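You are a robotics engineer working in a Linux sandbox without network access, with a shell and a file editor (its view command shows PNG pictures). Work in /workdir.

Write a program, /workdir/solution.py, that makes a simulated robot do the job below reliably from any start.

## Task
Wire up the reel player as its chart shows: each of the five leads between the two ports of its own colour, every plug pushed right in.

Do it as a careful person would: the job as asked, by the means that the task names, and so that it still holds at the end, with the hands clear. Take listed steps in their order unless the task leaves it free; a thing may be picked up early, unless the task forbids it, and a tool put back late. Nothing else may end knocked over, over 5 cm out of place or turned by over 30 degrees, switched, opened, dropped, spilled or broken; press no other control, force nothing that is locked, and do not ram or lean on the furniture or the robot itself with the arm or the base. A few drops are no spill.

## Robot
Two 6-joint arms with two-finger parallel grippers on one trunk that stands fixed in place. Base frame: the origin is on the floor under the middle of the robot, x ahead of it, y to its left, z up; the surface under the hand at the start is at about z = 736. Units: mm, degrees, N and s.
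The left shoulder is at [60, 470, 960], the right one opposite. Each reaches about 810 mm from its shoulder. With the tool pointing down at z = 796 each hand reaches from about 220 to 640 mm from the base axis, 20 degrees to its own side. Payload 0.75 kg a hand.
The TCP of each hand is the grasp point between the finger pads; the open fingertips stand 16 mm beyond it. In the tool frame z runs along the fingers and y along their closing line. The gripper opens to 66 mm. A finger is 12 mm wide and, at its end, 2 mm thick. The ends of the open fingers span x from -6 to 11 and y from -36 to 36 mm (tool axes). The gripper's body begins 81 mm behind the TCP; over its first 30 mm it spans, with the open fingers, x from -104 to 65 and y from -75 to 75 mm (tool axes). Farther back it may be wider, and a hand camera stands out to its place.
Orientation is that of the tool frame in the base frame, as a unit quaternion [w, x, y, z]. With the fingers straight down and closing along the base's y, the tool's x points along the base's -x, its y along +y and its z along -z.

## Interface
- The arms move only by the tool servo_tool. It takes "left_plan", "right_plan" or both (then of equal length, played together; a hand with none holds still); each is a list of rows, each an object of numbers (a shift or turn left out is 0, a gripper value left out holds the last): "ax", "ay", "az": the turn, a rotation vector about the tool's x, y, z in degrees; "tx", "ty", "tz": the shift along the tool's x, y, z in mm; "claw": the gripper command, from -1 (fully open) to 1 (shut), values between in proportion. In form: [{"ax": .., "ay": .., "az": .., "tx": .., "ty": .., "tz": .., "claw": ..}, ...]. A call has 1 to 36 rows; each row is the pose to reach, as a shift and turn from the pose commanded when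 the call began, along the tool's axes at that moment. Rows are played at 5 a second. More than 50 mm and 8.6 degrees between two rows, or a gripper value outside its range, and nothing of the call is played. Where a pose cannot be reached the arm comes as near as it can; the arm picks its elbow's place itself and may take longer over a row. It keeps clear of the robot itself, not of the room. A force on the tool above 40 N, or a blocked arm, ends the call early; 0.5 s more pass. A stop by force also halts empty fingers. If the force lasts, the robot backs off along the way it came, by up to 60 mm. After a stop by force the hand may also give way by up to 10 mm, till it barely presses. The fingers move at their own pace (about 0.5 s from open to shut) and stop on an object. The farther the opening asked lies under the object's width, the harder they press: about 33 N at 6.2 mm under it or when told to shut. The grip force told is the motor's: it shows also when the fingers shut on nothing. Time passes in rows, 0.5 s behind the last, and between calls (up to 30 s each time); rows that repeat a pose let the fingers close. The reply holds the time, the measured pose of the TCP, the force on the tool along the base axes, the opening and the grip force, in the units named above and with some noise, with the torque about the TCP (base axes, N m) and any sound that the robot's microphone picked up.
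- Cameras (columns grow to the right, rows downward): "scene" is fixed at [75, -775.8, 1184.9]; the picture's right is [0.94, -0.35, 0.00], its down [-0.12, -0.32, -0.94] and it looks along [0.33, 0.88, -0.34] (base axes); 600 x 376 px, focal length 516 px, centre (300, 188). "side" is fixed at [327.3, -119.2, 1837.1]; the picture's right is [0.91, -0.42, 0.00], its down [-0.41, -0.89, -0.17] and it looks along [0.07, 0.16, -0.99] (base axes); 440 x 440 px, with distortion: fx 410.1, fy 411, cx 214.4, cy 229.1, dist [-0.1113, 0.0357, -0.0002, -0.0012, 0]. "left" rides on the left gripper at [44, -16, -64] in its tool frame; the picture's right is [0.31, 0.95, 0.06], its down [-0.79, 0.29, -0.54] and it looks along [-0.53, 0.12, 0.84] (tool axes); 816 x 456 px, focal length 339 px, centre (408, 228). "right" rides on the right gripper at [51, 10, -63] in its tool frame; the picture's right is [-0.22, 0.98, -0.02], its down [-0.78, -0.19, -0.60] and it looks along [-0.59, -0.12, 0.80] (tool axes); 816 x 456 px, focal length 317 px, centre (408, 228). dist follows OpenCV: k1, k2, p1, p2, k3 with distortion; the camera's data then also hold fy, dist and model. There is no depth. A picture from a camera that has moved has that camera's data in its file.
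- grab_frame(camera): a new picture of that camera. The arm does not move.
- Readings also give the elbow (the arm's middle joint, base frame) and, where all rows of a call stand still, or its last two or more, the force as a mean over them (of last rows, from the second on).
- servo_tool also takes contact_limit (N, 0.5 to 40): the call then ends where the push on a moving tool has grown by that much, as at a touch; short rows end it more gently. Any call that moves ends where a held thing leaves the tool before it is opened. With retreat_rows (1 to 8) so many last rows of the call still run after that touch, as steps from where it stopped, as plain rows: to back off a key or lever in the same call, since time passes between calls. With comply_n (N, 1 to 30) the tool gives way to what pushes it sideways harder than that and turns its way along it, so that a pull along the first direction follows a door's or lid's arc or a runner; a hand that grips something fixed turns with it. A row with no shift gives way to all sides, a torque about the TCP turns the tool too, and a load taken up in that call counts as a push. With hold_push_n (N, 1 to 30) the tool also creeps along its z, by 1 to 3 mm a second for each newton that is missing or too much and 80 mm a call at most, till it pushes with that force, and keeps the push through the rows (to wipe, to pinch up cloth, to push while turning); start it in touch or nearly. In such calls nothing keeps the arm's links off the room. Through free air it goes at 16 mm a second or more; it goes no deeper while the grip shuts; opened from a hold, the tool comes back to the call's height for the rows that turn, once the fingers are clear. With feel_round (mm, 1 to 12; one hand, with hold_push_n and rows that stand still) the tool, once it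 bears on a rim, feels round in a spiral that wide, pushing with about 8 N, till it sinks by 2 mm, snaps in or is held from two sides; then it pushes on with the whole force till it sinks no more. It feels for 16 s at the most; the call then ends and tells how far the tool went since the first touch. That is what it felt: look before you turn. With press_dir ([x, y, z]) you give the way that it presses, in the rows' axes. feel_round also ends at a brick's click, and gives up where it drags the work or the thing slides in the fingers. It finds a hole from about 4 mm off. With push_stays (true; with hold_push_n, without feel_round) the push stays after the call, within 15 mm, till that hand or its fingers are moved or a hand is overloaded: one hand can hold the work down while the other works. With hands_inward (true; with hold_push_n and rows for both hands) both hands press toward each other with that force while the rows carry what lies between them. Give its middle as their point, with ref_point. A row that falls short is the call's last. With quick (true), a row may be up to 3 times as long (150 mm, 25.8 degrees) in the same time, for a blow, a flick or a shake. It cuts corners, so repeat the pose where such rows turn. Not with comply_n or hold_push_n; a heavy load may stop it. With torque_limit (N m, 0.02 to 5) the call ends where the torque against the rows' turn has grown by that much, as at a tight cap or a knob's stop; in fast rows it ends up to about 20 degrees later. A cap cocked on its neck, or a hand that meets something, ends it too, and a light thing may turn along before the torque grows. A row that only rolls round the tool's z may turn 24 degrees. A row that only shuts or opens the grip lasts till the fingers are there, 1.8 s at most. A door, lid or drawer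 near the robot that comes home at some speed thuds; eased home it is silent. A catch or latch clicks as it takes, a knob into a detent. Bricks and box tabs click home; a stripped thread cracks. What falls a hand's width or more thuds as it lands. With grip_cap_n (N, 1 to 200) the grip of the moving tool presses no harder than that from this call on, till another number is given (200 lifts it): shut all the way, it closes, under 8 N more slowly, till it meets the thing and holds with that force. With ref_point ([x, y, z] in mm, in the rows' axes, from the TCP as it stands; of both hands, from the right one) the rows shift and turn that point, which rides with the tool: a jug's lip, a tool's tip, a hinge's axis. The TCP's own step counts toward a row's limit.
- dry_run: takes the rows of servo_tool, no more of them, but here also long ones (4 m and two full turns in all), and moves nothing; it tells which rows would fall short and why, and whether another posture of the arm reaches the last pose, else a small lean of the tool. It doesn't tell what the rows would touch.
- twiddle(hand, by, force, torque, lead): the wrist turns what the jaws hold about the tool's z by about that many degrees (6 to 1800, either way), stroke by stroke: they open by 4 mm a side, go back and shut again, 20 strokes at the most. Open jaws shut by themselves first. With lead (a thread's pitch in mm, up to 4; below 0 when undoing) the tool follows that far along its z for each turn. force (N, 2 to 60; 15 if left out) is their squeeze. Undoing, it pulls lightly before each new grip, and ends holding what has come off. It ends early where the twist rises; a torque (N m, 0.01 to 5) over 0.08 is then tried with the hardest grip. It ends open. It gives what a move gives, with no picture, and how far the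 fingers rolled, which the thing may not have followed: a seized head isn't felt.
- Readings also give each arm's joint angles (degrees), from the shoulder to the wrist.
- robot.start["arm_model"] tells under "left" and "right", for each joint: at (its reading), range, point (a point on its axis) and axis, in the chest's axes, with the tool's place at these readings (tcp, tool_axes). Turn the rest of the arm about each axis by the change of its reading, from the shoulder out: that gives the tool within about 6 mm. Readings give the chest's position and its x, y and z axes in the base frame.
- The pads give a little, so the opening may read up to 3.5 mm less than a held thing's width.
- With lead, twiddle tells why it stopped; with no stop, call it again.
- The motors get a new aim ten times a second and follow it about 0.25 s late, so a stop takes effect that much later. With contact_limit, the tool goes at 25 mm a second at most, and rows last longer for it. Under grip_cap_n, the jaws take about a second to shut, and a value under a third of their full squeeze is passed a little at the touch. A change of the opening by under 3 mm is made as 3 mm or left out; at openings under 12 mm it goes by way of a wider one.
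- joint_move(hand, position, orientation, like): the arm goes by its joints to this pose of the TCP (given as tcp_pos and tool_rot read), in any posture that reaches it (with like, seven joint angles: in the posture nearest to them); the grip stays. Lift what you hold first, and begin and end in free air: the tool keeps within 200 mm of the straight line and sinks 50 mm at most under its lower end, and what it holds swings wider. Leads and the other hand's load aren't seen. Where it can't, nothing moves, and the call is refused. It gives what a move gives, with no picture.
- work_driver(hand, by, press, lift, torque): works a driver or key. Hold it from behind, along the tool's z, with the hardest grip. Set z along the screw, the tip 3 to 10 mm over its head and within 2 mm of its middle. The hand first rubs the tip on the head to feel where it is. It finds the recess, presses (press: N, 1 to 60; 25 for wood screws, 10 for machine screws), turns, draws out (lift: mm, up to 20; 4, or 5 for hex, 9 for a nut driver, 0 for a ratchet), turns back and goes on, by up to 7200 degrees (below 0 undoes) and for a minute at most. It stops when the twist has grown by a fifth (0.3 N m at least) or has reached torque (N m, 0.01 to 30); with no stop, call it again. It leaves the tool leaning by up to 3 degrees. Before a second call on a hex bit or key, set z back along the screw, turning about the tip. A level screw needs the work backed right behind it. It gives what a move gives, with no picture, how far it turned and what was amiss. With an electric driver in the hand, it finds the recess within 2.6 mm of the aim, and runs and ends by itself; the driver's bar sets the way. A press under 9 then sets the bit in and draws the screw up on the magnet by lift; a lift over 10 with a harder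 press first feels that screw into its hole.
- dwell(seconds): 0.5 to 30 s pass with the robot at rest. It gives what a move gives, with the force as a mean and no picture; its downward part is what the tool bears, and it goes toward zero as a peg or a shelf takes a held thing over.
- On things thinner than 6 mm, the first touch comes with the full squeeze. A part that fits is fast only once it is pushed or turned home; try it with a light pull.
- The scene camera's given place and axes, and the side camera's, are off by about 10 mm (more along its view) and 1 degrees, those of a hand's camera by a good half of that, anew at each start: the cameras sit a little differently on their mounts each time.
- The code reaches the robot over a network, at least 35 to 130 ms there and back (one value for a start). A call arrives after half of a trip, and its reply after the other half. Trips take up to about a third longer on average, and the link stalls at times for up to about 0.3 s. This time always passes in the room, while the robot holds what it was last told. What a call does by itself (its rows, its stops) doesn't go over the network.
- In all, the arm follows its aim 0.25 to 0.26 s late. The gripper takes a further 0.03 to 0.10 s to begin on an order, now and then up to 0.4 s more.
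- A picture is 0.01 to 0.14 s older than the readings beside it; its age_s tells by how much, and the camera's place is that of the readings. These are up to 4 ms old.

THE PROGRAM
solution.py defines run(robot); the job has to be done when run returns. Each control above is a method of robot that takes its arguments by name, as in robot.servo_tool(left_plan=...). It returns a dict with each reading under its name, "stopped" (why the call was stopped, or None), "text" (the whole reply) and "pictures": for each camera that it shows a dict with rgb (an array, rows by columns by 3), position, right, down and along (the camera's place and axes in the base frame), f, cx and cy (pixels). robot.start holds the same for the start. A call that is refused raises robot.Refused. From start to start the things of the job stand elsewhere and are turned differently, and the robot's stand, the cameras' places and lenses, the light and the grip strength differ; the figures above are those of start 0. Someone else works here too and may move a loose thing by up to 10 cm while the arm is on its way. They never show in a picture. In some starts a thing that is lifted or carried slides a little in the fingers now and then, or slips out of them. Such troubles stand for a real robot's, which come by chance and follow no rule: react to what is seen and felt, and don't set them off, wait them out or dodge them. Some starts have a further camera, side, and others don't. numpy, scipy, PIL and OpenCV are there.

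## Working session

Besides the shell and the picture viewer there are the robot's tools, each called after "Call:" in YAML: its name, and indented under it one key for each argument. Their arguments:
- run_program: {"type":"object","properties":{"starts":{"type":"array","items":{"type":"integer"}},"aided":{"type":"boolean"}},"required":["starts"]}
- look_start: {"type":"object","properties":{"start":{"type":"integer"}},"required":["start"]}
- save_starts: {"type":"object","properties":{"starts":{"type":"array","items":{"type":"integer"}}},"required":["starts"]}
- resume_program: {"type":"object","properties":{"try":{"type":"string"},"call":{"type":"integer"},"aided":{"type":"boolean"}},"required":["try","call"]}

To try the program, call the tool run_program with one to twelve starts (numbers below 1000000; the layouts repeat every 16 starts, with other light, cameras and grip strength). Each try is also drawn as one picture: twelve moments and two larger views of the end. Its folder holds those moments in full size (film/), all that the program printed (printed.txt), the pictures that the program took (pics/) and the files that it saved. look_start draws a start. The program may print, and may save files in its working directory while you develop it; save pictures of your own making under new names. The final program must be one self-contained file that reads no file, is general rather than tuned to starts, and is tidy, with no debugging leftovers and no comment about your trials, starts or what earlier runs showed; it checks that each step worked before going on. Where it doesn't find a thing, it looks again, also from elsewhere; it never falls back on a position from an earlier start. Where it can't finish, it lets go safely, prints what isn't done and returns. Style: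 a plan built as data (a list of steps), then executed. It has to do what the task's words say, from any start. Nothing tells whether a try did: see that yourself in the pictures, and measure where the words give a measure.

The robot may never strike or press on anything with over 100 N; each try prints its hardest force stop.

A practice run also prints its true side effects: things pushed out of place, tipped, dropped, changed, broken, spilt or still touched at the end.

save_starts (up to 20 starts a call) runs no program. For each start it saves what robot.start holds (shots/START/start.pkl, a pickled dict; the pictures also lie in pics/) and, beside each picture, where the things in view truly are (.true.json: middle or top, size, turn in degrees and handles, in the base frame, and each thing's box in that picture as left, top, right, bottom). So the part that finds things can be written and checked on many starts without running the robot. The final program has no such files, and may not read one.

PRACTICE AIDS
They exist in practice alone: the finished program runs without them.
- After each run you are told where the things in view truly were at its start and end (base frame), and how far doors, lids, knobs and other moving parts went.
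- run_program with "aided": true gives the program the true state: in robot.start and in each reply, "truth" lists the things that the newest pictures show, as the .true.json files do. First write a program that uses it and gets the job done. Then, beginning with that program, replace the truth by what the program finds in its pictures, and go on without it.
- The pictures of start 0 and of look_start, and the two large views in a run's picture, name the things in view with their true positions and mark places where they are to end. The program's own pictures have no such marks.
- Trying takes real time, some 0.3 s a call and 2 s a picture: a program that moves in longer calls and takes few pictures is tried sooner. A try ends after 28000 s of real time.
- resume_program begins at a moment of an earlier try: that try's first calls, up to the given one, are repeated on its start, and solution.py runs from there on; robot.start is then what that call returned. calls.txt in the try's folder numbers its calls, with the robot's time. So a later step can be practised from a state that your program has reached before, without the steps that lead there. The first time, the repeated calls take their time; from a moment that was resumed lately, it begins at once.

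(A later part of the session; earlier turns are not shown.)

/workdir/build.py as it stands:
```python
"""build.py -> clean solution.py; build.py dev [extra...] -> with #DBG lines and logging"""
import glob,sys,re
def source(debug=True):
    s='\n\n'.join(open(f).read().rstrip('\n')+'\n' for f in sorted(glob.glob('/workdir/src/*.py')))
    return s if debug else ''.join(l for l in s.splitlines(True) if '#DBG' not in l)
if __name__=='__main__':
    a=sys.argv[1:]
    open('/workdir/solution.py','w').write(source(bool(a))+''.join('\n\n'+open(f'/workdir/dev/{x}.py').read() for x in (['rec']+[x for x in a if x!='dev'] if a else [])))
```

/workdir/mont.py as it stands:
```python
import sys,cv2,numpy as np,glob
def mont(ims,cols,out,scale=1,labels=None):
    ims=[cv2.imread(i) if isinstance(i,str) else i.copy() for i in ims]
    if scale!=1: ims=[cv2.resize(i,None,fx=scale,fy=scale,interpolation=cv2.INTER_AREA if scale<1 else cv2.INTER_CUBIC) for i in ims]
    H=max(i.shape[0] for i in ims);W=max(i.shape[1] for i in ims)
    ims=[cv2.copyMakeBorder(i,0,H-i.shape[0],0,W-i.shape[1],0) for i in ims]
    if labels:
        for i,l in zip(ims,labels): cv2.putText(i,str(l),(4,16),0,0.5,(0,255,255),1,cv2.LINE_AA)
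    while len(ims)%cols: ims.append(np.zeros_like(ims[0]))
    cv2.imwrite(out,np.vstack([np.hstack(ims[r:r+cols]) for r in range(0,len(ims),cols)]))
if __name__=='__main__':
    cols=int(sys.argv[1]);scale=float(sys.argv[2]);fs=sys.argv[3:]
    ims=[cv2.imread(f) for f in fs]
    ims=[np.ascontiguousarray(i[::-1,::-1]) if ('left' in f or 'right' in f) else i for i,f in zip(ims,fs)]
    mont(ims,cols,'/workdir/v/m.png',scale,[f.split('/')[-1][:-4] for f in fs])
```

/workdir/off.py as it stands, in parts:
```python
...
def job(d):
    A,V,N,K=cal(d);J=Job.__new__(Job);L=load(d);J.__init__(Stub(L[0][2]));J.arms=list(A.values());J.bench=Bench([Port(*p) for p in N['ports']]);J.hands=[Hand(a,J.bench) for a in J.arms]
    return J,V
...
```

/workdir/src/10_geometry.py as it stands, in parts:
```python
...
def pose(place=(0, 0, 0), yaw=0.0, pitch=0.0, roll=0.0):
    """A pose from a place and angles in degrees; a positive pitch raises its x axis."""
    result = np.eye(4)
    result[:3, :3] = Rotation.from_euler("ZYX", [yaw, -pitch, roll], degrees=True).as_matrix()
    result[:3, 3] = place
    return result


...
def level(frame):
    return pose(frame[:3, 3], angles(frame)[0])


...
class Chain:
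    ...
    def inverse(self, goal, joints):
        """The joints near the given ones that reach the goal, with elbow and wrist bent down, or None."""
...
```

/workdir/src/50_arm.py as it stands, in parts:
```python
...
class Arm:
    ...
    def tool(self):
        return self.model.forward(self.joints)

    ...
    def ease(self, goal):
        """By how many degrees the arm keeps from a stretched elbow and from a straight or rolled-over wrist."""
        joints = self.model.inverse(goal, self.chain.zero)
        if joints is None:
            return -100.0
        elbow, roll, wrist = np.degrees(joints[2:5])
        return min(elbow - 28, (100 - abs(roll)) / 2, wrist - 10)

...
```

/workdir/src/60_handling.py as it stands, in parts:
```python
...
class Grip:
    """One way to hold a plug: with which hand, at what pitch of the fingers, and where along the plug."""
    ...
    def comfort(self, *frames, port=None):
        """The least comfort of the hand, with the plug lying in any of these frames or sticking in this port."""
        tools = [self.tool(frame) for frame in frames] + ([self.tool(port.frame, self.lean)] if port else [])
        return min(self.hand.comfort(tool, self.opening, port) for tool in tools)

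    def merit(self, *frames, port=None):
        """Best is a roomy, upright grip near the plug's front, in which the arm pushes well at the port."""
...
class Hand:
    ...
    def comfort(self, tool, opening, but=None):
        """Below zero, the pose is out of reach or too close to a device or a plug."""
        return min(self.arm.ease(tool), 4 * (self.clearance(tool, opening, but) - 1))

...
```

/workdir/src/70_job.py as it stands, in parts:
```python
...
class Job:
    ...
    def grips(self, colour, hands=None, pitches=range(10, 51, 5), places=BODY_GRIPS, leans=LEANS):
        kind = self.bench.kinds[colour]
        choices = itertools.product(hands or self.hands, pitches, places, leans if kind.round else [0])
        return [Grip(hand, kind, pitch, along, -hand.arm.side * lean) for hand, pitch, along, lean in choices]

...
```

Call:
run_program:
  starts: [36,35,52,53,63,51,60,62,48,57,33,38]

```text
start 36: the program ran to its end; ended at 1437 s after 1069 calls; force stops 2, the hardest at 40 N; side effects: none; picture: runs/023_start36/film.png
truly, at the start (base frame, mm): red sound lead middle [322.0, -62.0, 750.0]; red sound plug middle [446.0, -32.0, 752.0], turned -89.0 degrees; red sound plug middle [440.0, -104.0, 752.0], turned -95.0 degrees; blue usb lead middle [360.0, -19.0, 749.0]; blue usb plug middle [406.0, 90.0, 752.0], turned -45.0 degrees; blue usb plug middle [472.0, 48.0, 752.0], turned -42.0 degrees; white sound lead middle [275.0, 182.0, 749.0]; white sound plug middle [365.0, 270.0, 752.0], turned -63.0 degrees; white sound plug middle [398.0, 206.0, 752.0], turned -63.0 degrees; green power lead middle [487.0, -294.0, 749.0]; green power plug middle [583.0, -216.0, 753.0], turned -68.0 degrees; green power plug middle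 [610.0, -282.0, 753.0], turned -68.0 degrees; yellow video lead middle [348.0, 247.0, 750.0]; yellow video plug middle [415.0, 351.0, 752.0], turned -50.0 degrees; yellow video plug middle [461.0, 296.0, 752.0], turned -50.0 degrees; tiny paintbrush middle [416.0, -383.0, 789.0], turned 103.0 degrees
truly, at the end (base frame, mm): red sound lead middle [474.0, -114.0, 767.0]; red sound plug middle [545.0, 37.0, 786.0], turned -77.0 degrees; red sound plug middle [602.0, -218.0, 786.0], turned -78.0 degrees; blue usb lead middle [433.0, 13.0, 766.0]; blue usb plug middle [523.0, 123.0, 786.0], turned -76.0 degrees; blue usb plug middle [561.0, -43.0, 786.0], turned -77.0 degrees; white sound lead middle [375.0, 299.0, 766.0]; white sound plug middle [455.0, 435.0, 786.0], turned -77.0 degrees; white sound plug middle [506.0, 210.0, 786.0], turned -78.0 degrees; green power lead middle [451.0, -47.0, 766.0]; green power plug middle [533.0, 79.0, 786.0], turned -76.0 degrees; green power plug middle [580.0, -129.0, 786.0], turned -78.0 degrees; yellow video lead middle [385.0, 218.0, 766.0]; yellow video plug middle [480.0, 315.0, 786.0], turned -77.0 degrees; yellow video plug middle [513.0, 167.0, 786.0], turned -78.0 degrees; tiny paintbrush middle [416.0, -383.0, 789.0], turned 103.0 degrees

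start 35: the program ran to its end; ended at 1388 s after 1098 calls; force stops 2, the hardest at 40 N; side effects: none; picture: runs/023_start35/film.png
truly, at the start (base frame, mm): red sound lead middle [280.0, -132.0, 744.0]; red sound plug middle [405.0, -129.0, 746.0], turned -106.0 degrees; red sound plug middle [385.0, -199.0, 746.0], turned -106.0 degrees; blue usb lead middle [305.0, 43.0, 746.0]; blue usb plug middle [418.0, -1.0, 746.0], turned -128.0 degrees; blue usb plug middle [375.0, -59.0, 746.0], turned -128.0 degrees; white sound lead middle [312.0, 122.0, 745.0]; white sound plug middle [438.0, 132.0, 746.0], turned -102.0 degrees; white sound plug middle [419.0, 62.0, 746.0], turned -103.0 degrees; green power lead middle [336.0, -393.0, 744.0]; green power plug middle [456.0, -365.0, 747.0], turned -94.0 degrees; green power plug middle [450.0, -437.0, 747.0], turned -94.0 degrees; yellow video lead middle [274.0, 176.0, 744.0]; yellow video plug middle [376.0, 245.0, 747.0], turned -73.0 degrees; yellow video plug middle [396.0, 176.0, 747.0], turned -72.0 degrees; hourglass middle [453.0, 457.0, 805.0], turned -94.0 degrees
truly, at the end (base frame, mm): red sound lead middle [388.0, -255.0, 761.0]; red sound plug middle [498.0, -133.0, 779.0], turned -94.0 degrees; red sound plug middle [478.0, -397.0, 779.0], turned -94.0 degrees; blue usb lead middle [384.0, -126.0, 759.0]; blue usb plug middle [502.0, -48.0, 779.0], turned -94.0 degrees; blue usb plug middle [490.0, -218.0, 779.0], turned -94.0 degrees; white sound lead middle [413.0, 161.0, 759.0]; white sound plug middle [526.0, 271.0, 779.0], turned -94.0 degrees; white sound plug middle [511.0, 36.0, 779.0], turned -95.0 degrees; green power lead middle [384.0, -195.0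, 760.0]; green power plug middle [499.0, -91.0, 779.0], turned -93.0 degrees; green power plug middle [484.0, -305.0, 779.0], turned -94.0 degrees; yellow video lead middle [398.0, 81.0, 759.0]; yellow video plug middle [516.0, 148.0, 779.0], turned -94.0 degrees; yellow video plug middle [505.0, -6.0, 779.0], turned -94.0 degrees; hourglass middle [453.0, 457.0, 805.0], turned -94.0 degrees

start 52: the program ran to its end; ended at 1418 s after 1113 calls; force stops 4, the hardest at 40 N; side effects: none; picture: runs/023_start52/film.png
truly, at the start (base frame, mm): red sound lead middle [322.0, -62.0, 750.0]; red sound plug middle [446.0, -32.0, 752.0], turned -89.0 degrees; red sound plug middle [440.0, -104.0, 752.0], turned -95.0 degrees; blue usb lead middle [360.0, -19.0, 749.0]; blue usb plug middle [406.0, 90.0, 752.0], turned -45.0 degrees; blue usb plug middle [472.0, 48.0, 752.0], turned -42.0 degrees; white sound lead middle [275.0, 182.0, 749.0]; white sound plug middle [365.0, 270.0, 752.0], turned -63.0 degrees; white sound plug middle [398.0, 206.0, 752.0], turned -63.0 degrees; green power lead middle [487.0, -294.0, 749.0]; green power plug middle [583.0, -216.0, 753.0], turned -68.0 degrees; green power plug middle [610.0, -282.0, 753.0], turned -68.0 degrees; yellow video lead middle [348.0, 247.0, 750.0]; yellow video plug middle [415.0, 351.0, 752.0], turned -50.0 degrees; yellow video plug middle [461.0, 296.0, 752.0], turned -50.0 degrees; tiny paintbrush middle [416.0, -383.0, 789.0], turned 103.0 degrees
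truly, at the end (base frame, mm): red sound lead middle [474.0, -109.0, 764.0]; red sound plug middle [545.0, 37.0, 786.0], turned -77.0 degrees; red sound plug middle [602.0, -218.0, 786.0], turned -78.0 degrees; blue usb lead middle [432.0, 14.0, 766.0]; blue usb plug middle [523.0, 123.0, 786.0], turned -77.0 degrees; blue usb plug middle [561.0, -43.0, 786.0], turned -77.0 degrees; white sound lead middle [375.0, 299.0, 766.0]; white sound plug middle [455.0, 436.0, 787.0], turned -77.0 degrees; white sound plug middle [506.0, 210.0, 786.0], turned -77.0 degrees; green power lead middle [485.0, -32.0, 774.0]; green power plug middle [533.0, 79.0, 787.0], turned -77.0 degrees; green power plug middle [580.0, -128.0, 786.0], turned -79.0 degrees; yellow video lead middle [385.0, 217.0, 766.0]; yellow video plug middle [480.0, 315.0, 786.0], turned -77.0 degrees; yellow video plug middle [513.0, 166.0, 786.0], turned -77.0 degrees; tiny paintbrush middle [416.0, -383.0, 789.0], turned 103.0 degrees

start 53: the program ran to its end; ended at 1411 s after 1125 calls; force stops 2, the hardest at 40 N; side effects: none; picture: runs/023_start53/film.png
truly, at the start (base frame, mm): red sound lead middle [367.0, -41.0, 740.0]; red sound plug middle [492.0, -44.0, 743.0], turned -108.0 degrees; red sound plug middle [469.0, -113.0, 743.0], turned -108.0 degrees; blue usb lead middle [349.0, 68.0, 741.0]; blue usb plug middle [472.0, 79.0, 743.0], turned -101.0 degrees; blue usb plug middle [456.0, 8.0, 743.0], turned -101.0 degrees; white sound lead middle [313.0, 118.0, 741.0]; white sound plug middle [414.0, 191.0, 743.0], turned -72.0 degrees; white sound plug middle [439.0, 122.0, 743.0], turned -72.0 degrees; green power lead middle [320.0, -198.0, 741.0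]; green power plug middle [437.0, -237.0, 744.0], turned -125.0 degrees; green power plug middle [395.0, -295.0, 744.0], turned -125.0 degrees; yellow video lead middle [310.0, 247.0, 741.0]; yellow video plug middle [391.0, 339.0, 744.0], turned -59.0 degrees; yellow video plug middle [429.0, 278.0, 744.0], turned -59.0 degrees; tiny paintbrush middle [267.0, -399.0, 779.0], turned 87.0 degrees
truly, at the end (base frame, mm): red sound lead middle [401.0, -140.0, 758.0]; red sound plug middle [505.0, -26.0, 776.0], turned -93.0 degrees; red sound plug middle [492.0, -289.0, 776.0], turned -94.0 degrees; blue usb lead middle [428.0, 31.0, 760.0]; blue usb plug middle [506.0, 61.0, 776.0], turned -94.0 degrees; blue usb plug middle [498.0, -110.0, 776.0], turned -93.0 degrees; white sound lead middle [419.0, 242.0, 757.0]; white sound plug middle [523.0, 379.0, 776.0], turned -92.0 degrees; white sound plug middle [513.0, 146.0, 776.0], turned -92.0 degrees; green power lead middle [394.0, -101.0, 757.0]; green power plug middle [505.0, 17.0, 776.0], turned -92.0 degrees; green power plug middle [495.0, -198.0, 776.0], turned -93.0 degrees; yellow video lead middle [399.0, 185.0, 756.0]; yellow video plug middle [515.0, 257.0, 776.0], turned -93.0 degrees; yellow video plug middle [508.0, 103.0, 776.0], turned -93.0 degrees; tiny paintbrush middle [267.0, -399.0, 779.0], turned 87.0 degrees

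start 63: the program ran to its end; ended at 1319 s after 1047 calls; force stops 1, the hardest at 40 N; side effects: none; picture: runs/023_start63/film.png
truly, at the start (base frame, mm): red sound lead middle [368.0, -153.0, 738.0]; red sound plug middle [493.0, -157.0, 740.0], turned -108.0 degrees; red sound plug middle [469.0, -226.0, 740.0], turned -109.0 degrees; blue usb lead middle [376.0, -78.0, 738.0]; blue usb plug middle [458.0, 14.0, 739.0], turned -57.0 degrees; blue usb plug middle [494.0, -47.0, 739.0], turned -60.0 degrees; white sound lead middle [306.0, 153.0, 739.0]; white sound plug middle [431.0, 141.0, 740.0], turned -107.0 degrees; white sound plug middle [402.0, 73.0, 740.0], turned -115.0 degrees; green power lead middle [266.0, -226.0, 737.0]; green power plug middle [385.0, -257.0, 740.0], turned -122.0 degrees; green power plug middle [347.0, -318.0, 740.0], turned -122.0 degrees; yellow video lead middle [325.0, 207.0, 737.0]; yellow video plug middle [414.0, 284.0, 740.0], turned -71.0 degrees; yellow video plug middle [452.0, 219.0, 740.0], turned -67.0 degrees; hourglass middle [409.0, 520.0, 799.0], turned -87.0 degrees
truly, at the end (base frame, mm): red sound lead middle [430.0, -196.0, 753.0]; red sound plug middle [524.0, -59.0, 772.0], turned -87.0 degrees; red sound plug middle [536.0, -324.0, 772.0], turned -88.0 degrees; blue usb lead middle [411.0, -67.0, 752.0]; blue usb plug middle [518.0, 24.0, 772.0], turned -84.0 degrees; blue usb plug middle [526.0, -145.0, 772.0], turned -87.0 degrees; white sound lead middle [416.0, 209.0, 765.0]; white sound plug middle [503.0, 345.0, 772.0], turned 93.0 degrees; white sound plug middle [516.0, 109.0, 772.0], turned 93.0 degrees; green power lead middle [418.0, -130.0,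 755.0]; green power plug middle [520.0, -17.0, 772.0], turned -86.0 degrees; green power plug middle [530.0, -233.0, 773.0], turned -87.0 degrees; yellow video lead middle [407.0, 172.0, 755.0]; yellow video plug middle [508.0, 222.0, 772.0], turned -87.0 degrees; yellow video plug middle [516.0, 68.0, 772.0], turned -88.0 degrees; tiny paintbrush middle [320.0, -455.0, 779.0], turned 93.0 degrees

start 51: the program ran to its end; ended at 1312 s after 993 calls; force stops 1, the hardest at 40 N; side effects: none; picture: runs/023_start51/film.png
truly, at the start (base frame, mm): red sound lead middle [280.0, -132.0, 744.0]; red sound plug middle [405.0, -129.0, 746.0], turned -106.0 degrees; red sound plug middle [385.0, -199.0, 746.0], turned -106.0 degrees; blue usb lead middle [305.0, 43.0, 746.0]; blue usb plug middle [418.0, -1.0, 746.0], turned -128.0 degrees; blue usb plug middle [375.0, -59.0, 746.0], turned -128.0 degrees; white sound lead middle [312.0, 122.0, 745.0]; white sound plug middle [438.0, 132.0, 746.0], turned -102.0 degrees; white sound plug middle [419.0, 62.0, 746.0], turned -103.0 degrees; green power lead middle [336.0, -393.0, 744.0]; green power plug middle [456.0, -365.0, 747.0], turned -94.0 degrees; green power plug middle [450.0, -437.0, 747.0], turned -94.0 degrees; yellow video lead middle [274.0, 176.0, 744.0]; yellow video plug middle [376.0, 245.0, 747.0], turned -73.0 degrees; yellow video plug middle [396.0, 176.0, 747.0], turned -72.0 degrees; tiny paintbrush middle [249.0, -501.0, 786.0], turned 86.0 degrees
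truly, at the end (base frame, mm): red sound lead middle [388.0, -255.0, 760.0]; red sound plug middle [498.0, -133.0, 779.0], turned -94.0 degrees; red sound plug middle [478.0, -397.0, 779.0], turned -94.0 degrees; blue usb lead middle [384.0, -126.0, 759.0]; blue usb plug middle [502.0, -48.0, 779.0], turned -94.0 degrees; blue usb plug middle [490.0, -218.0, 779.0], turned -94.0 degrees; white sound lead middle [413.0, 160.0, 759.0]; white sound plug middle [526.0, 271.0, 779.0], turned -94.0 degrees; white sound plug middle [511.0, 36.0, 779.0], turned -94.0 degrees; green power lead middle [384.0, -196.0, 760.0]; green power plug middle [499.0, -91.0, 778.0], turned -93.0 degrees; green power plug middle [484.0, -305.0, 779.0], turned -94.0 degrees; yellow video lead middle [398.0, 81.0, 759.0]; yellow video plug middle [516.0, 148.0, 779.0], turned -94.0 degrees; yellow video plug middle [505.0, -6.0, 779.0], turned -94.0 degrees; hourglass middle [453.0, 457.0, 805.0], turned -94.0 degrees

start 60: the program ran to its end; ended at 1249 s after 975 calls; force stops 2, the hardest at 40 N; side effects: none; picture: runs/023_start60/film.png
truly, at the start (base frame, mm): red sound lead middle [300.0, -201.0, 738.0]; red sound plug middle [426.0, -214.0, 741.0], turned -113.0 degrees; red sound plug middle [398.0, -281.0, 741.0], turned -113.0 degrees; blue usb lead middle [285.0, -27.0, 738.0]; blue usb plug middle [403.0, 12.0, 740.0], turned -88.0 degrees; blue usb plug middle [405.0, -60.0, 740.0], turned -88.0 degrees; white sound lead middle [343.0, 149.0, 738.0]; white sound plug middle [469.0, 164.0, 741.0], turned -100.0 degrees; white sound plug middle [457.0, 93.0, 741.0], turned -100.0 degrees; green power lead middle [304.0, -411.0, 738.0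]; green power plug middle [412.0, -350.0, 742.0], turned -77.0 degrees; green power plug middle [428.0, -420.0, 742.0], turned -77.0 degrees; yellow video lead middle [274.0, 197.0, 739.0]; yellow video plug middle [376.0, 270.0, 741.0], turned -71.0 degrees; yellow video plug middle [398.0, 201.0, 741.0], turned -71.0 degrees; tiny paintbrush middle [223.0, -495.0, 780.0], turned 82.0 degrees
truly, at the end (base frame, mm): red sound lead middle [368.0, -262.0, 756.0]; red sound plug middle [489.0, -151.0, 776.0], turned -98.0 degrees; red sound plug middle [453.0, -406.0, 776.0], turned -98.0 degrees; blue usb lead middle [375.0, -129.0, 755.0]; blue usb plug middle [499.0, -60.0, 776.0], turned -98.0 degrees; blue usb plug middle [475.0, -228.0, 776.0], turned -98.0 degrees; white sound lead middle [423.0, 158.0, 755.0]; white sound plug middle [547.0, 257.0, 777.0], turned -98.0 degrees; white sound plug middle [515.0, 31.0, 776.0], turned -98.0 degrees; green power lead middle [369.0, -200.0, 756.0]; green power plug middle [493.0, -106.0, 776.0], turned -97.0 degrees; green power plug middle [463.0, -315.0, 776.0], turned -98.0 degrees; yellow video lead middle [403.0, 78.0, 754.0]; yellow video plug middle [527.0, 135.0, 776.0], turned -98.0 degrees; yellow video plug middle [506.0, -14.0, 776.0], turned -98.0 degrees; hourglass middle [493.0, 446.0, 806.0], turned -98.0 degrees

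start 62: the program ran to its end; ended at 1259 s after 1016 calls; force stops 2, the hardest at 40 N; side effects: none; picture: runs/023_start62/film.png
truly, at the start (base frame, mm): red sound lead middle [265.0, -208.0, 734.0]; red sound plug middle [365.0, -130.0, 737.0], turned -69.0 degrees; red sound plug middle [391.0, -198.0, 737.0], turned -69.0 degrees; blue usb lead middle [279.0, -52.0, 734.0]; blue usb plug middle [384.0, 15.0, 737.0], turned -74.0 degrees; blue usb plug middle [403.0, -55.0, 737.0], turned -74.0 degrees; white sound lead middle [333.0, 81.0, 734.0]; white sound plug middle [445.0, 139.0, 737.0], turned -79.0 degrees; white sound plug middle [459.0, 68.0, 737.0], turned -79.0 degrees; green power lead middle [339.0, -261.0, 734.0]; green power plug middle [461.0, -211.0, 738.0], turned -114.0 degrees; green power plug middle [431.0, -277.0, 738.0], turned -114.0 degrees; yellow video lead middle [378.0, 300.0, 734.0]; yellow video plug middle [496.0, 262.0, 737.0], turned -125.0 degrees; yellow video plug middle [455.0, 203.0, 737.0], turned -125.0 degrees; tiny paintbrush middle [235.0, -492.0, 776.0], turned 86.0 degrees
truly, at the end (base frame, mm): red sound lead middle [368.0, -249.0, 753.0]; red sound plug middle [480.0, -130.0, 771.0], turned -94.0 degrees; red sound plug middle [460.0, -389.0, 771.0], turned -95.0 degrees; blue usb lead middle [366.0, -114.0, 751.0]; blue usb plug middle [484.0, -40.0, 771.0], turned -94.0 degrees; blue usb plug middle [472.0, -209.0, 771.0], turned -94.0 degrees; white sound lead middle [394.0, 166.0, 753.0]; white sound plug middle [511.0, 279.0, 772.0], turned -94.0 degrees; white sound plug middle [493.0, 49.0, 771.0], turned -95.0 degrees; green power lead middle [372.0, -210.0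, 753.0]; green power plug middle [481.0, -84.0, 772.0], turned -95.0 degrees; green power plug middle [465.0, -297.0, 771.0], turned -95.0 degrees; yellow video lead middle [380.0, 92.0, 750.0]; yellow video plug middle [499.0, 157.0, 771.0], turned -94.0 degrees; yellow video plug middle [488.0, 5.0, 771.0], turned -94.0 degrees; hourglass middle [442.0, 465.0, 794.0], turned -94.0 degrees

start 48: the program ran to its end; ended at 1442 s after 1149 calls; force stops 5, the hardest at 40 N; side effects: none; picture: runs/023_start48/film.png
truly, at the start (base frame, mm): red sound lead middle [265.0, -67.0, 738.0]; red sound plug middle [391.0, -62.0, 741.0], turned -105.0 degrees; red sound plug middle [372.0, -132.0, 741.0], turned -105.0 degrees; blue usb lead middle [356.0, 78.0, 738.0]; blue usb plug middle [459.0, 145.0, 740.0], turned -77.0 degrees; blue usb plug middle [480.0, 75.0, 740.0], turned -74.0 degrees; white sound lead middle [261.0, 67.0, 739.0]; white sound plug middle [325.0, 171.0, 741.0], turned -50.0 degrees; white sound plug middle [386.0, 109.0, 741.0], turned -58.0 degrees; green power lead middle [419.0, -249.0, 738.0]; green power plug middle [536.0, -209.0, 742.0], turned -88.0 degrees; green power plug middle [538.0, -281.0, 742.0], turned -88.0 degrees; yellow video lead middle [292.0, 340.0, 738.0]; yellow video plug middle [399.0, 402.0, 741.0], turned -77.0 degrees; yellow video plug middle [415.0, 332.0, 741.0], turned -77.0 degrees; hourglass middle [340.0, 554.0, 799.0], turned -81.0 degrees
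truly, at the end (base frame, mm): red sound lead middle [438.0, -155.0, 754.0]; red sound plug middle [517.0, -11.0, 774.0], turned -80.0 degrees; red sound plug middle [558.0, -272.0, 775.0], turned -82.0 degrees; blue usb lead middle [414.0, 14.0, 756.0]; blue usb plug middle [501.0, 74.0, 774.0], turned -82.0 degrees; blue usb plug middle [528.0, -94.0, 774.0], turned -83.0 degrees; white sound lead middle [399.0, 220.0, 763.0]; white sound plug middle [452.0, 389.0, 774.0], turned -80.0 degrees; white sound plug middle [490.0, 159.0, 774.0], turned -81.0 degrees; green power lead middle [419.0, -92.0, 754.0]; green power plug middle [508.0, 31.0, 774.0], turned -80.0 degrees; green power plug middle [542.0, -181.0, 774.0], turned -82.0 degrees; yellow video lead middle [369.0, 182.0, 754.0]; yellow video plug middle [470.0, 268.0, 774.0], turned -80.0 degrees; yellow video plug middle [494.0, 116.0, 774.0], turned -81.0 degrees; tiny paintbrush middle [360.0, -425.0, 779.0], turned 99.0 degrees

start 57: the program ran to its end; ended at 1464 s after 1143 calls; force stops 2, the hardest at 40 N; side effects: none; picture: runs/023_start57/film.png
truly, at the start (base frame, mm): red sound lead middle [319.0, -190.0, 744.0]; red sound plug middle [396.0, -89.0, 745.0], turned -54.0 degrees; red sound plug middle [440.0, -149.0, 745.0], turned -58.0 degrees; blue usb lead middle [276.0, -35.0, 744.0]; blue usb plug middle [381.0, 32.0, 745.0], turned -74.0 degrees; blue usb plug middle [400.0, -38.0, 745.0], turned -74.0 degrees; white sound lead middle [332.0, 21.0, 743.0]; white sound plug middle [443.0, 83.0, 745.0], turned -77.0 degrees; white sound plug middle [459.0, 13.0, 745.0], turned -77.0 degrees; green power lead middle [312.0, -219.0, 744.0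]; green power plug middle [438.0, -229.0, 747.0], turned -108.0 degrees; green power plug middle [411.0, -292.0, 746.0], turned -110.0 degrees; yellow video lead middle [300.0, 215.0, 743.0]; yellow video plug middle [385.0, 306.0, 746.0], turned -60.0 degrees; yellow video plug middle [422.0, 244.0, 746.0], turned -60.0 degrees; brush stand middle [306.0, -450.0, 751.0], turned 93.0 degrees
truly, at the end (base frame, mm): red sound lead middle [405.0, -194.0, 759.0]; red sound plug middle [501.0, -63.0, 781.0], turned -87.0 degrees; red sound plug middle [515.0, -320.0, 781.0], turned -88.0 degrees; blue usb lead middle [438.0, -25.0, 788.0]; blue usb plug middle [494.0, 30.0, 781.0], turned 92.0 degrees; blue usb plug middle [502.0, -139.0, 781.0], turned -90.0 degrees; white sound lead middle [441.0, 178.0, 786.0]; white sound plug middle [482.0, 349.0, 781.0], turned -86.0 degrees; white sound plug middle [492.0, 122.0, 781.0], turned -87.0 degrees; green power lead middle [395.0, -135.0, 769.0]; green power plug middle [507.0, -228.0, 781.0], turned 92.0 degrees; green power plug middle [497.0, -17.0, 781.0], turned -87.0 degrees; yellow video lead middle [374.0, 151.0, 758.0]; yellow video plug middle [485.0, 227.0, 781.0], turned -87.0 degrees; yellow video plug middle [492.0, 76.0, 781.0], turned -87.0 degrees; tiny paintbrush middle [306.0, -450.0, 784.0], turned 93.0 degrees

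start 33: the program ran to its end; ended at 1230 s after 963 calls; force stops 3, the hardest at 40 N; side effects: none; picture: runs/023_start33/film.png
truly, at the start (base frame, mm): red sound lead middle [301.0, -83.0, 741.0]; red sound plug middle [427.0, -83.0, 744.0], turned -101.0 degrees; red sound plug middle [409.0, -149.0, 744.0], turned -103.0 degrees; blue usb lead middle [316.0, -53.0, 742.0]; blue usb plug middle [401.0, 37.0, 743.0], turned -61.0 degrees; blue usb plug middle [437.0, -25.0, 743.0], turned -60.0 degrees; white sound lead middle [265.0, 198.0, 741.0]; white sound plug middle [385.0, 237.0, 744.0], turned -89.0 degrees; white sound plug middle [387.0, 165.0, 744.0], turned -89.0 degrees; green power lead middle [358.0, -360.0, 741.0]; green power plug middle [439.0, -270.0, 744.0], turned -54.0 degrees; green power plug middle [481.0, -328.0, 744.0], turned -54.0 degrees; yellow video lead middle [324.0, 333.0, 741.0]; yellow video plug middle [444.0, 364.0, 744.0], turned -92.0 degrees; yellow video plug middle [441.0, 292.0, 744.0], turned -92.0 degrees
truly, at the end (base frame, mm): red sound lead middle [452.0, -172.0, 769.0]; red sound plug middle [548.0, -293.0, 779.0], turned -84.0 degrees; red sound plug middle [517.0, -36.0, 779.0], turned -82.0 degrees; blue usb lead middle [419.0, -79.0, 761.0]; blue usb plug middle [503.0, 53.0, 778.0], turned -82.0 degrees; blue usb plug middle [524.0, -115.0, 779.0], turned -83.0 degrees; white sound lead middle [373.0, 244.0, 758.0]; white sound plug middle [466.0, 371.0, 779.0], turned -83.0 degrees; white sound plug middle [494.0, 144.0, 779.0], turned -83.0 degrees; green power lead middle [413.0, -106.0, 758.0]; green power plug middle [509.0, 8.0, 778.0], turned -82.0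 degrees; green power plug middle [535.0, -202.0, 779.0], turned -83.0 degrees; yellow video lead middle [374.0, 162.0, 758.0]; yellow video plug middle [479.0, 249.0, 778.0], turned -83.0 degrees; yellow video plug middle [497.0, 99.0, 778.0], turned -83.0 degrees; tiny paintbrush middle [348.0, -439.0, 780.0], turned 97.0 degrees

start 38: the program ran to its end; ended at 1367 s after 1083 calls; force stops 5, the hardest at 40 N; side effects: none; picture: runs/023_start38/film.png
truly, at the start (base frame, mm): red sound lead middle [319.0, -148.0, 745.0]; red sound plug middle [415.0, -66.0, 747.0], turned -66.0 degrees; red sound plug middle [445.0, -132.0, 747.0], turned -66.0 degrees; blue usb lead middle [294.0, 10.0, 746.0]; blue usb plug middle [399.0, 75.0, 747.0], turned -77.0 degrees; blue usb plug middle [417.0, 4.0, 747.0], turned -76.0 degrees; white sound lead middle [343.0, 47.0, 745.0]; white sound plug middle [411.0, 143.0, 747.0], turned -58.0 degrees; white sound plug middle [472.0, 90.0, 747.0], turned -57.0 degrees; green power lead middle [371.0, -256.0, 745.0]; green power plug middle [492.0, -228.0, 748.0], turned -94.0 degrees; green power plug middle [486.0, -300.0, 748.0], turned -94.0 degrees; yellow video lead middle [334.0, 277.0, 745.0]; yellow video plug middle [447.0, 328.0, 748.0], turned -83.0 degrees; yellow video plug middle [456.0, 256.0, 748.0], turned -83.0 degrees; tiny paintbrush middle [386.0, -411.0, 784.0], turned 100.0 degrees
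truly, at the end (base frame, mm): red sound lead middle [454.0, -142.0, 763.0]; red sound plug middle [532.0, 2.0, 782.0], turned -80.0 degrees; red sound plug middle [578.0, -254.0, 783.0], turned -80.0 degrees; blue usb lead middle [418.0, -15.0, 762.0]; blue usb plug middle [514.0, 89.0, 782.0], turned -79.0 degrees; blue usb plug middle [544.0, -78.0, 782.0], turned -80.0 degrees; white sound lead middle [378.0, 259.0, 765.0]; white sound plug middle [460.0, 405.0, 782.0], turned -79.0 degrees; white sound plug middle [501.0, 179.0, 782.0], turned -80.0 degrees; green power lead middle [435.0, -82.0, 763.0]; green power plug middle [522.0, 45.0, 782.0], turned -78.0 degrees; green power plug middle [559.0, -164.0, 782.0], turned -80.0 degrees; yellow video lead middle [381.0, 214.0, 762.0]; yellow video plug middle [479.0, 284.0, 782.0], turned -80.0 degrees; yellow video plug middle [506.0, 134.0, 782.0], turned -80.0 degrees; tiny paintbrush middle [386.0, -411.0, 784.0], turned 100.0 degrees
```

```bash
cd /workdir && ./sm 023 | sed -E 's/\[[0-9]+\] PRESS [^]]*\] False //g' | cut -c1-700; cat d12.py | head -30; OPENBLAS_NUM_THREADS=1 python3 d12.py $(ls runs | grep ^023)
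```

```text
== 023_start33 [961 1225s]
[367] STOPPED r1 r 40N [577] STOPPED r1 r 40N [727] STOPPED r1 r 40N 
== 023_start35 [1096 1383s]
[162] !a pose is out of reach [170] RELAY drag left 5 -34 28 [227] RELAY left 20 -13 21 [-144.0 55.5] [704] STOPPED r1 l 40N [871] STOPPED r1 r 40N 
== 023_start36 [1067 1432s]
[415] STOPPED r1 r 40N [567] STOPPED r1 l 40N [677] RELAY right 20 -13 29 [-84.0 -48.9] [751] RELAY right 30 -13 24 [-84.0 -18.9] 
== 023_start38 [1081 1360s]
[264] STOPPED r1 r 40N [741] STOPPED r1 r 40N [749] STOPPED r1 r 40N [777] STOPPED r1 l 40N [1041] STOPPED r1 r 40N 
== 023_start48 [1147 1438s]
[210] STOPPED r1 r 40N [288] STOPPED r1 l 40N [296] STOPPED r1 l 40N [321] STOPPED r1 l 40N [800] STOPPED r1 r 40N [939] !another lead came up with the plug [996] !another lead came up with the plug 
== 023_start51 [991 1307s]
[153] RELAY left 30 -13 14 [-104.0 40.4] [748] STOPPED r1 r 40N 
== 023_start52 [1111 1412s]
[221] STOPPED r1 l 40N [710] STOPPED r1 r 40N [887] STOPPED r1 r 40N [1029] STOPPED stopped in row 1 (left hand): the arm was blocked; the comma [1076] STOPPED r1 l 40N 
== 023_start53 [1123 1407s]
[190] STOPPED r1 l 40N [645] RELAY left 30 -13 22 [-84.0 -79.2] [753] RELAY drag right 20 -82 19 [802] !something keeps the fingers from the plug [812] RELAY drag right 5 -52 37 [973] STOPPED r2 r 40N 
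== 023_start57 [1141 1460s]
[264] STOPPED r1 r 40N [358] STOPPED r1 r 40N [748] RELAY left 20 -13 36 [-144.0 41.1] [906] !something keeps the fingers from the plug [916] RELAY drag right 5 -34 22 
== 023_start60 [973 1244s]
[426] STOPPED r1 l 40N [917] STOPPED r1 l 40N 
== 023_start62 [1014 1255s]
[203] STOPPED r1 r 40N [231] STOPPED r1 r 40N [771] RELAY left 30 -13 25 [-104.0 281.1] 
== 023_start63 [1045 1314s]
[198] STOPPED r1 r 40N [622] RELAY right 30 -13 30 [-104.0 -64.2] 
from off import *
import re
def seats(d):
    for l in open(d+'/dbg.txt'):
        if m:=re.search(r'STEP (\d) ',l): i=int(m[1])
        if m:=re.match(r'\[(\d+).*seated.*?\[([-\d.]+)',l): yield i,int(m[1]),float(m[2])
if __name__=='__main__':
  for d in sys.argv[1:]:
    d='runs/'+d;J,V=job(d);R={}
    for i,n,x in seats(d):
        if len(R.get(i,()))>4: continue
        p=J.bench.ports[i];K=J.bench.kinds[p.colour];vs=[V[max(k for k in V if k<n)],V[n]]
        F=frame_behind_plug(p,vs,[-K.edge_image(v) for v in vs],J.bench.scale)
        m=K.fit(vs,F@pose((x if x<-3.5 else 0,0,0)),(2,.1,.1,20 if K.round else 2,1,1))
        R.setdefault(i,[]).append('%.1f'%within(F,m.frame[:3,3])[0])
    print(d[9:],' | '.join('%s '%J.bench.ports[i].colour[0]+' '.join(R[i]) for i in sorted(R)))
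start33 w -0.1 -0.1 | y -0.2 -0.3 | w -0.2 -0.3 | y -0.6 -0.6 | b -0.5 -0.5 | g 0.2 -0.2 | r 0.2 0.0 | b -0.9 -0.2 -0.3 | g -0.0 -0.1 | r 0.1
start35 w 0.0 0.0 | y -0.3 -0.3 | w -0.0 -0.4 | y -0.1 -0.4 | b -0.3 -0.5 | g 0.2 -0.0 | r 0.2 0.1 | b -0.1 -0.4 | g 0.1 0.1 | r 0.2
start36 w -0.1 -0.1 | y -0.1 -0.1 | w -0.1 -0.4 | y -0.6 -0.6 | b -0.6 -0.5 | g -0.8 -0.6 | r 0.4 -0.0 | b -0.1 -0.3 | g 0.1 | r 0.2 -0.1
start38 w 0.0 -0.2 | y -0.3 -0.2 | w -0.0 -0.5 -0.5 | y -1.6 -1.2 -0.5 | b -0.2 -0.6 | g -0.8 -0.2 -0.3 -0.4 | r -0.4 -1.0 0.1 | b -0.5 -0.3 | g -0.4 -0.6 | r -0.2
start48 w -0.1 -0.1 | y -0.6 -0.5 | w -0.3 -0.1 | y -0.1 -0.3 | b -1.1 0.2 -0.4 | g 0.4 0.1 | r 0.4 0.0 | b 0.4 -0.2 | g 0.3 0.2 | r 0.4
start51 w -0.4 -0.4 | y -0.3 -0.3 | w -0.2 -0.3 | y -0.3 -0.4 | b -0.3 -0.5 | g -0.2 -0.3 | r 0.1 0.0 | b -0.2 -0.3 | g 0.3 0.3 | r -1.1 -0.0
start52 w 0.3 0.1 | y -0.2 -0.3 | w -0.8 -1.4 -0.2 | y -1.0 -0.5 -0.6 | b -4.9 -0.1 -0.6 | g 0.3 0.2 0.2 | r -0.6 -1.1 0.0 | b -0.3 -0.5 | g 0.6 0.3 | r 0.4
start53 w 0.0 -0.3 | y -0.4 -0.5 | w -0.1 -0.3 | y -1.5 -0.5 -0.6 | b -0.7 -0.6 | g -0.3 -0.2 | r 0.4 0.1 | b -0.2 -0.3 | g 0.2 | r 0.4 0.0
start57 w -0.2 -0.3 | y -0.5 -0.6 | w 0.0 -0.4 | y -1.4 -0.4 -0.8 | b -0.4 -0.3 | g -0.0 -0.0 | r 0.2 -0.1 | b -0.2 -0.7 | g -0.2 | r -1.4 -1.3 0.1 -0.1
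start60 w 0.0 0.1 | y -0.0 -1.0 -0.1 | w -0.3 -0.3 | y -0.3 -0.5 | b -0.9 -0.4 -0.6 | g 0.4 -0.4 | r 0.2 0.1 | b -0.1 -0.2 | g 0.2 0.0 | r -0.0
start62 w -0.1 | y -0.2 -0.3 | w 0.1 -0.4 | y -0.4 -0.4 | b -1.2 -0.1 -0.1 | g 0.3 0.3 | r 0.6 -0.0 | b -0.2 -0.1 | g 0.3 0.3 | r 0.1 -0.2
start63 w -0.2 -0.1 | y -0.3 -0.3 | w -0.0 -0.3 | y -0.4 -0.5 | b -0.7 -0.6 | g -0.3 -0.6 | r 0.3 0.2 | b -0.0 -0.2 | g 0.4 | r 0.5 0.1
```

View /workdir/runs/023_start57/film.png

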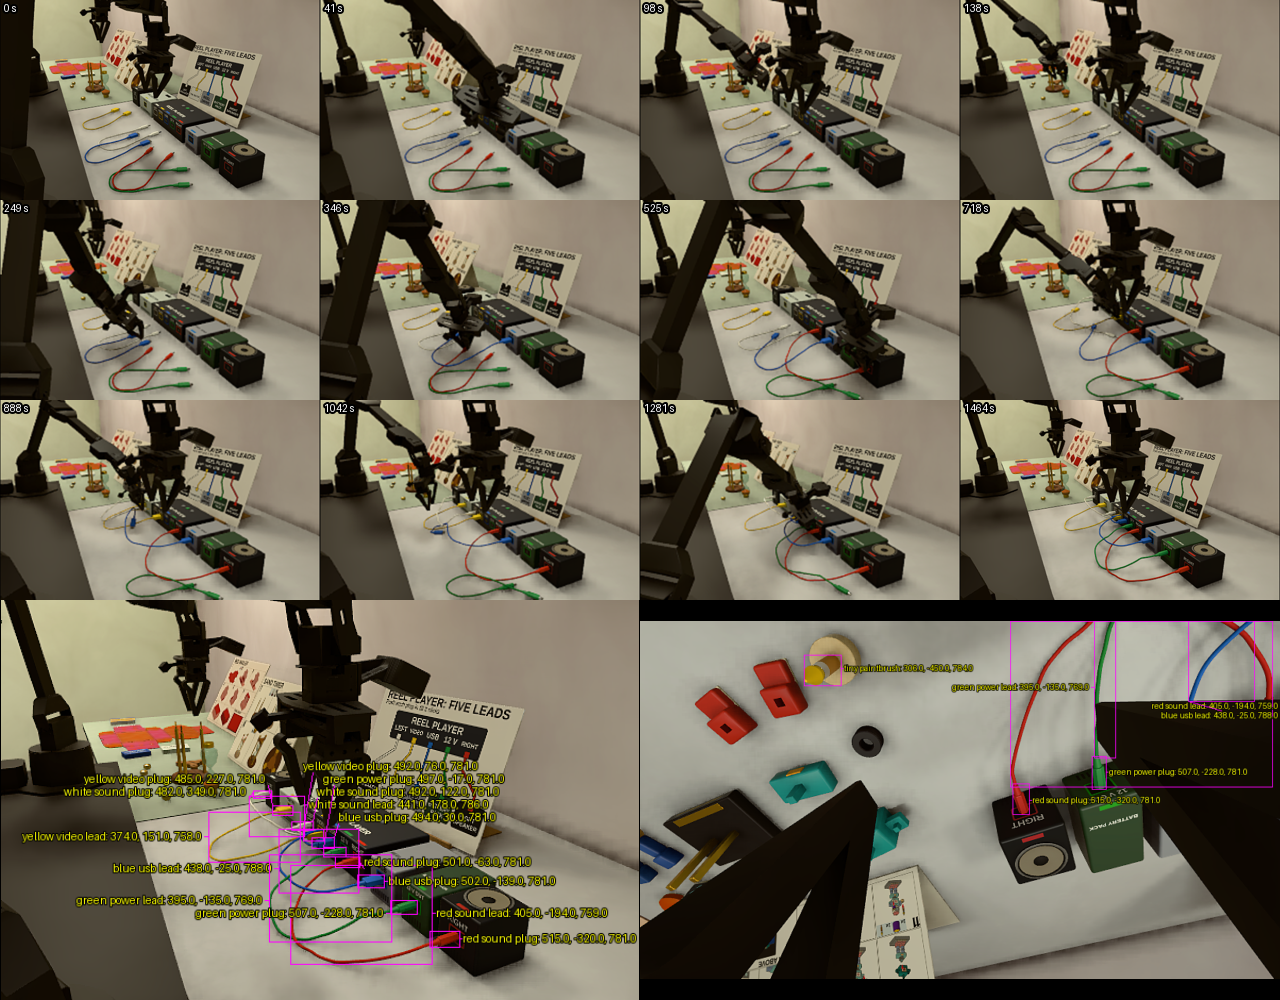

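```bash
cd /workdir && ./lg 023_start57 890 1010 | grep -vE " plug \[|     " ; echo; ./lg 023_start35 158 163; echo; ./lg 023_start52 1005 1095 | cut -c1-130
```

```text
[897 1150s]  lies [-94.0 -304.4 5.4 -6.4 0.9 1.7]
[897 1150s]  grip right 15 -13 18 13 -22
[906 1164s]  astride [4.3 8.3 6.8] [-2.0 2.0 13.0] [0.1 0.4 -0.0 1.1 -0.2 0.5] 0.01
[906 1164s] SETBACK something keeps the fingers from the plug
[909 1168s] STEP 5 plug the green lea
[913 1173s]  spot (-70 -377 -53 | 0.90 1.00) (-95 -321 -14 | 0.84 1.00)
[916 1178s]  RELAY drag right 5 -34 22
[924 1192s]  astride [1.4 0.2 0.9] [-3.0 -2.0 6.0] [2.6 -0.1 1.8 -2.0 0.7 16.1] 0.59
[925 1193s]  shut 6.4 -5.4 [-1.0 0.0 -1.2 0.0 -0.3 -0.0]
[936 1208s]  spot (-131 -376 -77 | 0.86 1.00) (-138 -315 -22 | 0.84 1.00)
[943 1220s]  port 2 [-0.6 -0.4 -0.0]
[954 1234s]  lies [-138.3 -314.6 5.8 -22.6 -0.0 37.6]
[954 1234s]  grip right 25 -13 18 15 -14
[963 1249s]  astride [1.1 -0.4 0.7] [-4.0 -3.0 6.0] [-0.6 -3.3 0.8 -8.0 4.0 -8.0] 0.16
[964 1250s]  shut 11.5 -0.3 [-0.8 0.0 -0.5 0.0 -0.0 37.3]
[969 1255s]  held [2.4 -0.2 0.4 0.1 -1.7 2.9] 0.73 0.76 
[980 1269s]  held [1.0 -0.0 1.1 -0.2 -3.0 0.5] 0.77 0.76 
[983 1272s]  held [1.0 -0.0 1.1 -0.2 -3.1 -0.2] 0.79 0.79 
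[994 1283s]  PRESS green right 25 push 17 [0.4 0.1 -0.8] True
[1004 1295s]  seated green right [0.3 -0.0 -0.3 -0.1 0.5 -26.9] 0.85 1.00 [-0.3 -0.4 -0.0]
[1004 1295s] STEP 8 plug the green lea
[1008 1302s]  spot (-78 -346 -68 | 0.96 1.00)

[159 255s]  plug [-0.1 0.2 0.1 0.2 -0.2 0.1] 0.80 1.00
[159 255s]  lies [-90.0 59.8 4.7 -33.7 -1.4 0.6]
[159 255s]  grip right 15 -13 0 4 -37
[162 260s] SETBACK a pose is out of reach
[162 260s] STEP 4 plug the blue lead

[1010 1292s]  seated yellow left [-0.3 -0.1 0.4 -0.6 1.4 -0.3] 0.85 1.00 [0.4 0.0 -0.3]
[1010 1292s] STEP 2 plug the white lea
[1016 1298s]  seated white left [-1.4 -0.1 0.7 -1.2 2.3 23.5] 0.55 1.00 [0.6 -0.2 -0.5]
[1020 1304s]  astride [0.1 1.8 -0.6] [0.0 1.0 4.0] [-1.1 0.2 0.2 0.1 -2.3 5.7] 0.83
[1021 1306s]  shut 9.0 -2.9 [-1.5 0.0 1.0 0.0 0.2 29.3]
[1022 1307s]     5 [10.6 -0.3 0.6] [-0.4 -0.0] [-14  11   4] 
[1023 1308s]     8 [10.5 -0.5 0.6] [-0.3 -0.1] [-13   5   2] 
[1024 1309s]     11 [10.6 -0.5 0.6] [-0.2 -0.1] [-15   4   3] 
[1025 1310s]     14 [10.8 -0.4 0.7] [0.3 -0.1] [-19   3   3] 
[1026 1310s]     17 [10.9 -0.5 0.7] [-0.2 -0.1] [-25   9   2] 
[1027 1311s]     20 [11.5 -0.6 1.0] [-0.2 -0.0] [-22   3   0] 
[1028 1312s]     23 [11.6 -0.7 0.9] [-0.1 -0.0] [-27   5   1] 
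[1029 1313s]  STOPPED stopped in row 1 (left hand): the arm was blocked; the commanded pose is now the measured 
[1040 1324s]  seated white left [-0.2 -0.1 0.6 -0.7 1.1 25.6] 0.54 1.00 [-0.4 -0.3 0.1]
[1040 1324s] STEP 3 plug the yellow le
[1046 1330s]  seated yellow left [-0.6 -0.1 0.6 -0.7 1.9 -0.7] 0.68 1.00 [0.5 -0.2 -0.6]
[1046 1330s] STEP 4 plug the blue lead
[1052 1336s]  seated blue left [-0.6 -0.3 0.6 -0.5 2.4 -0.6] 0.65 1.00 [0.2 -0.4 -0.4]
[1052 1336s] STEP 5 plug the green lea
[1058 1342s]  seated green left [0.2 0.1 0.1 0.2 -0.3 12.3] 0.68 1.00 [-0.3 -0.5 -0.2]
[1058 1342s] STEP 6 plug the red lead 
[1064 1348s]  seated red left [-1.1 0.0 0.3 -0.0 1.4 -16.3] 0.76 1.00 [-0.3 -0.5 -0.2]
[1068 1355s]  astride [-0.6 0.5 -0.6] [-8.0 10.0 4.0] [-1.0 0.1 0.1 0.3 -0.7 -1.9] 0.90
[1069 1356s]  shut 10.2 -1.7 [-0.4 0.0 0.8 0.0 0.7 -0.2]
[1070 1357s]     5 [11.1 0.3 0.5] [-0.0 0.0] [-10   8   2] 
[1071 1358s]     8 [11.1 0.2 0.5] [-0.1 0.1] [-15  10   4] 
[1072 1359s]     11 [11.3 -0.2 0.4] [-0.1 -0.2] [-15   4   3] 
[1073 1360s]     14 [11.5 -0.3 0.5] [-0.1 -0.2] [-20  11   2] 
[1074 1361s]     17 [12.2 -0.4 0.7] [-0.1 -0.2] [-22  10   0] 
[1075 1361s]     20 [12.3 -0.8 0.5] [-0.1 -0.2] [-24  13   1] 
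[1076 1362s]  STOPPED stopped in row 1 (left hand): the force on the tool passed its limit at 40 N (the readings
[1087 1374s]  seated red left [-0.0 -0.0 0.2 0.7 0.4 -18.0] 0.78 1.00 [-0.7 -0.5 0.0]
[1087 1374s] STEP 7 plug the blue lead
```

```bash
cd /workdir && grep -E "PRESS blue|seated blue|STEP 4|STEP 7" runs/023_start57/dbg.txt | cut -c1-130; cat > d29.py <<'E'
from off import *
d=glob.glob('runs/023_start35*')[0]
J,V=job(d)
F=J.bench.row@pose((-90,59.8,4.7),-33.7,-1.4,.6)
g=Grip(J.hands[1],J.bench.kinds['blue'],15,-13,0);a=g.hand.arm
for s in(0,1,-1):
  for up in(0,18,60):
    T=g.tool(level(F)@pose((0,10*s,0)),up=up);q=a.model.inverse(T,a.chain.zero);print(s,up,None if q is None else np.degrees(q),a.ease(T))
print(np.degrees(a.chain.limits).T)
p=J.bench.ports[4]
for g in sorted(J.grips('blue'),key=lambda g:-g.merit(F,port=p))[:5]: print(g.hand.arm.name,g.pitch,g.along,g.comfort(F,port=p),g.merit(F,port=p))
for g in sorted(J.grips('blue'),key=lambda g:-g.merit(port=p))[:2]: print(g.hand.arm.name,g.pitch,g.along,g.comfort(port=p),g.merit(port=p))
E
OPENBLAS_NUM_THREADS=1 python3 d29.py; grep -h " grip " runs/02[123]*/dbg.txt | awk '{print int($9/5)*5}' | sort -n | uniq -c
```

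```text
[134 190s] STEP 7 plug the blue lead
[191 291s]  PRESS blue right 35 push 22.0 [-0.4 -0.3 -0.7] True
[201 302s]  seated blue right [-0.2 0.1 0.1 0.2 0.9 1.9] 0.78 1.00 [-0.6 -0.4 -0.0]
[730 921s] STEP 4 plug the blue lead
[864 1101s]  PRESS blue left 35 push 20.0 [1.3 0.5 0.5] True
[874 1117s]  seated blue left [-0.4 0.0 0.3 -0.6 0.7 -1.7] 0.78 1.00 [-0.2 -0.2 0.4]
[1106 1418s] STEP 4 plug the blue lead
[1112 1423s]  seated blue left [-0.3 0.1 0.0 -1.0 -0.4 -2.1] 0.62 1.00 [-0.8 -0.4 0.7]
[1127 1445s] STEP 7 plug the blue lead
[1133 1450s]  seated blue right [-0.7 0.2 -0.1 -3.4 1.1 0.1] 0.74 1.00 [-0.7 -0.4 0.0]
0 0 [ 59.43  69.47  31.54 -19.75  80.46 102.02] 3.538772050949156
0 18 [ 59.43  67.7   31.62 -19.68  82.09 101.58] 3.618649064216587
0 60 [ 59.42  64.74  29.48 -19.55  87.03 100.28] 1.4800392806201224
1 0 None -100.0
1 18 None -100.0
1 60 None -100.0
-1 0 [ 59.53  65.19  40.22 -19.98  76.23 103.27] 12.223654881120211
-1 18 [ 59.53  63.41  40.28 -19.88  77.9  102.81] 12.281256989889563
-1 60 [ 59.52  60.05  38.78 -19.66  82.59 101.55] 10.779285702060214
[[-175. -104.    2. -175. -105. -175.]
 [ 175.   70.  178.  175.  126.  175.]]
right 15 -13 3.5455560271336495 -37.104312582048294
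right 15 -17 3.107037971158956 -38.76150546424299
right 15 -21 2.629725037280462 -40.79030318618695
right 10 -13 5.189698148271404 -45.560301851728596
right 10 -21 4.590657700729288 -46.788099197042705
right 35 -13 27.8513784919972 -8.17279085244379
right 40 -13 23.612253656330093 -8.314604576309122
      3 -35
     10 -30
      6 -20
     23 -15
     39 -10
     79 -5
    190 0
```

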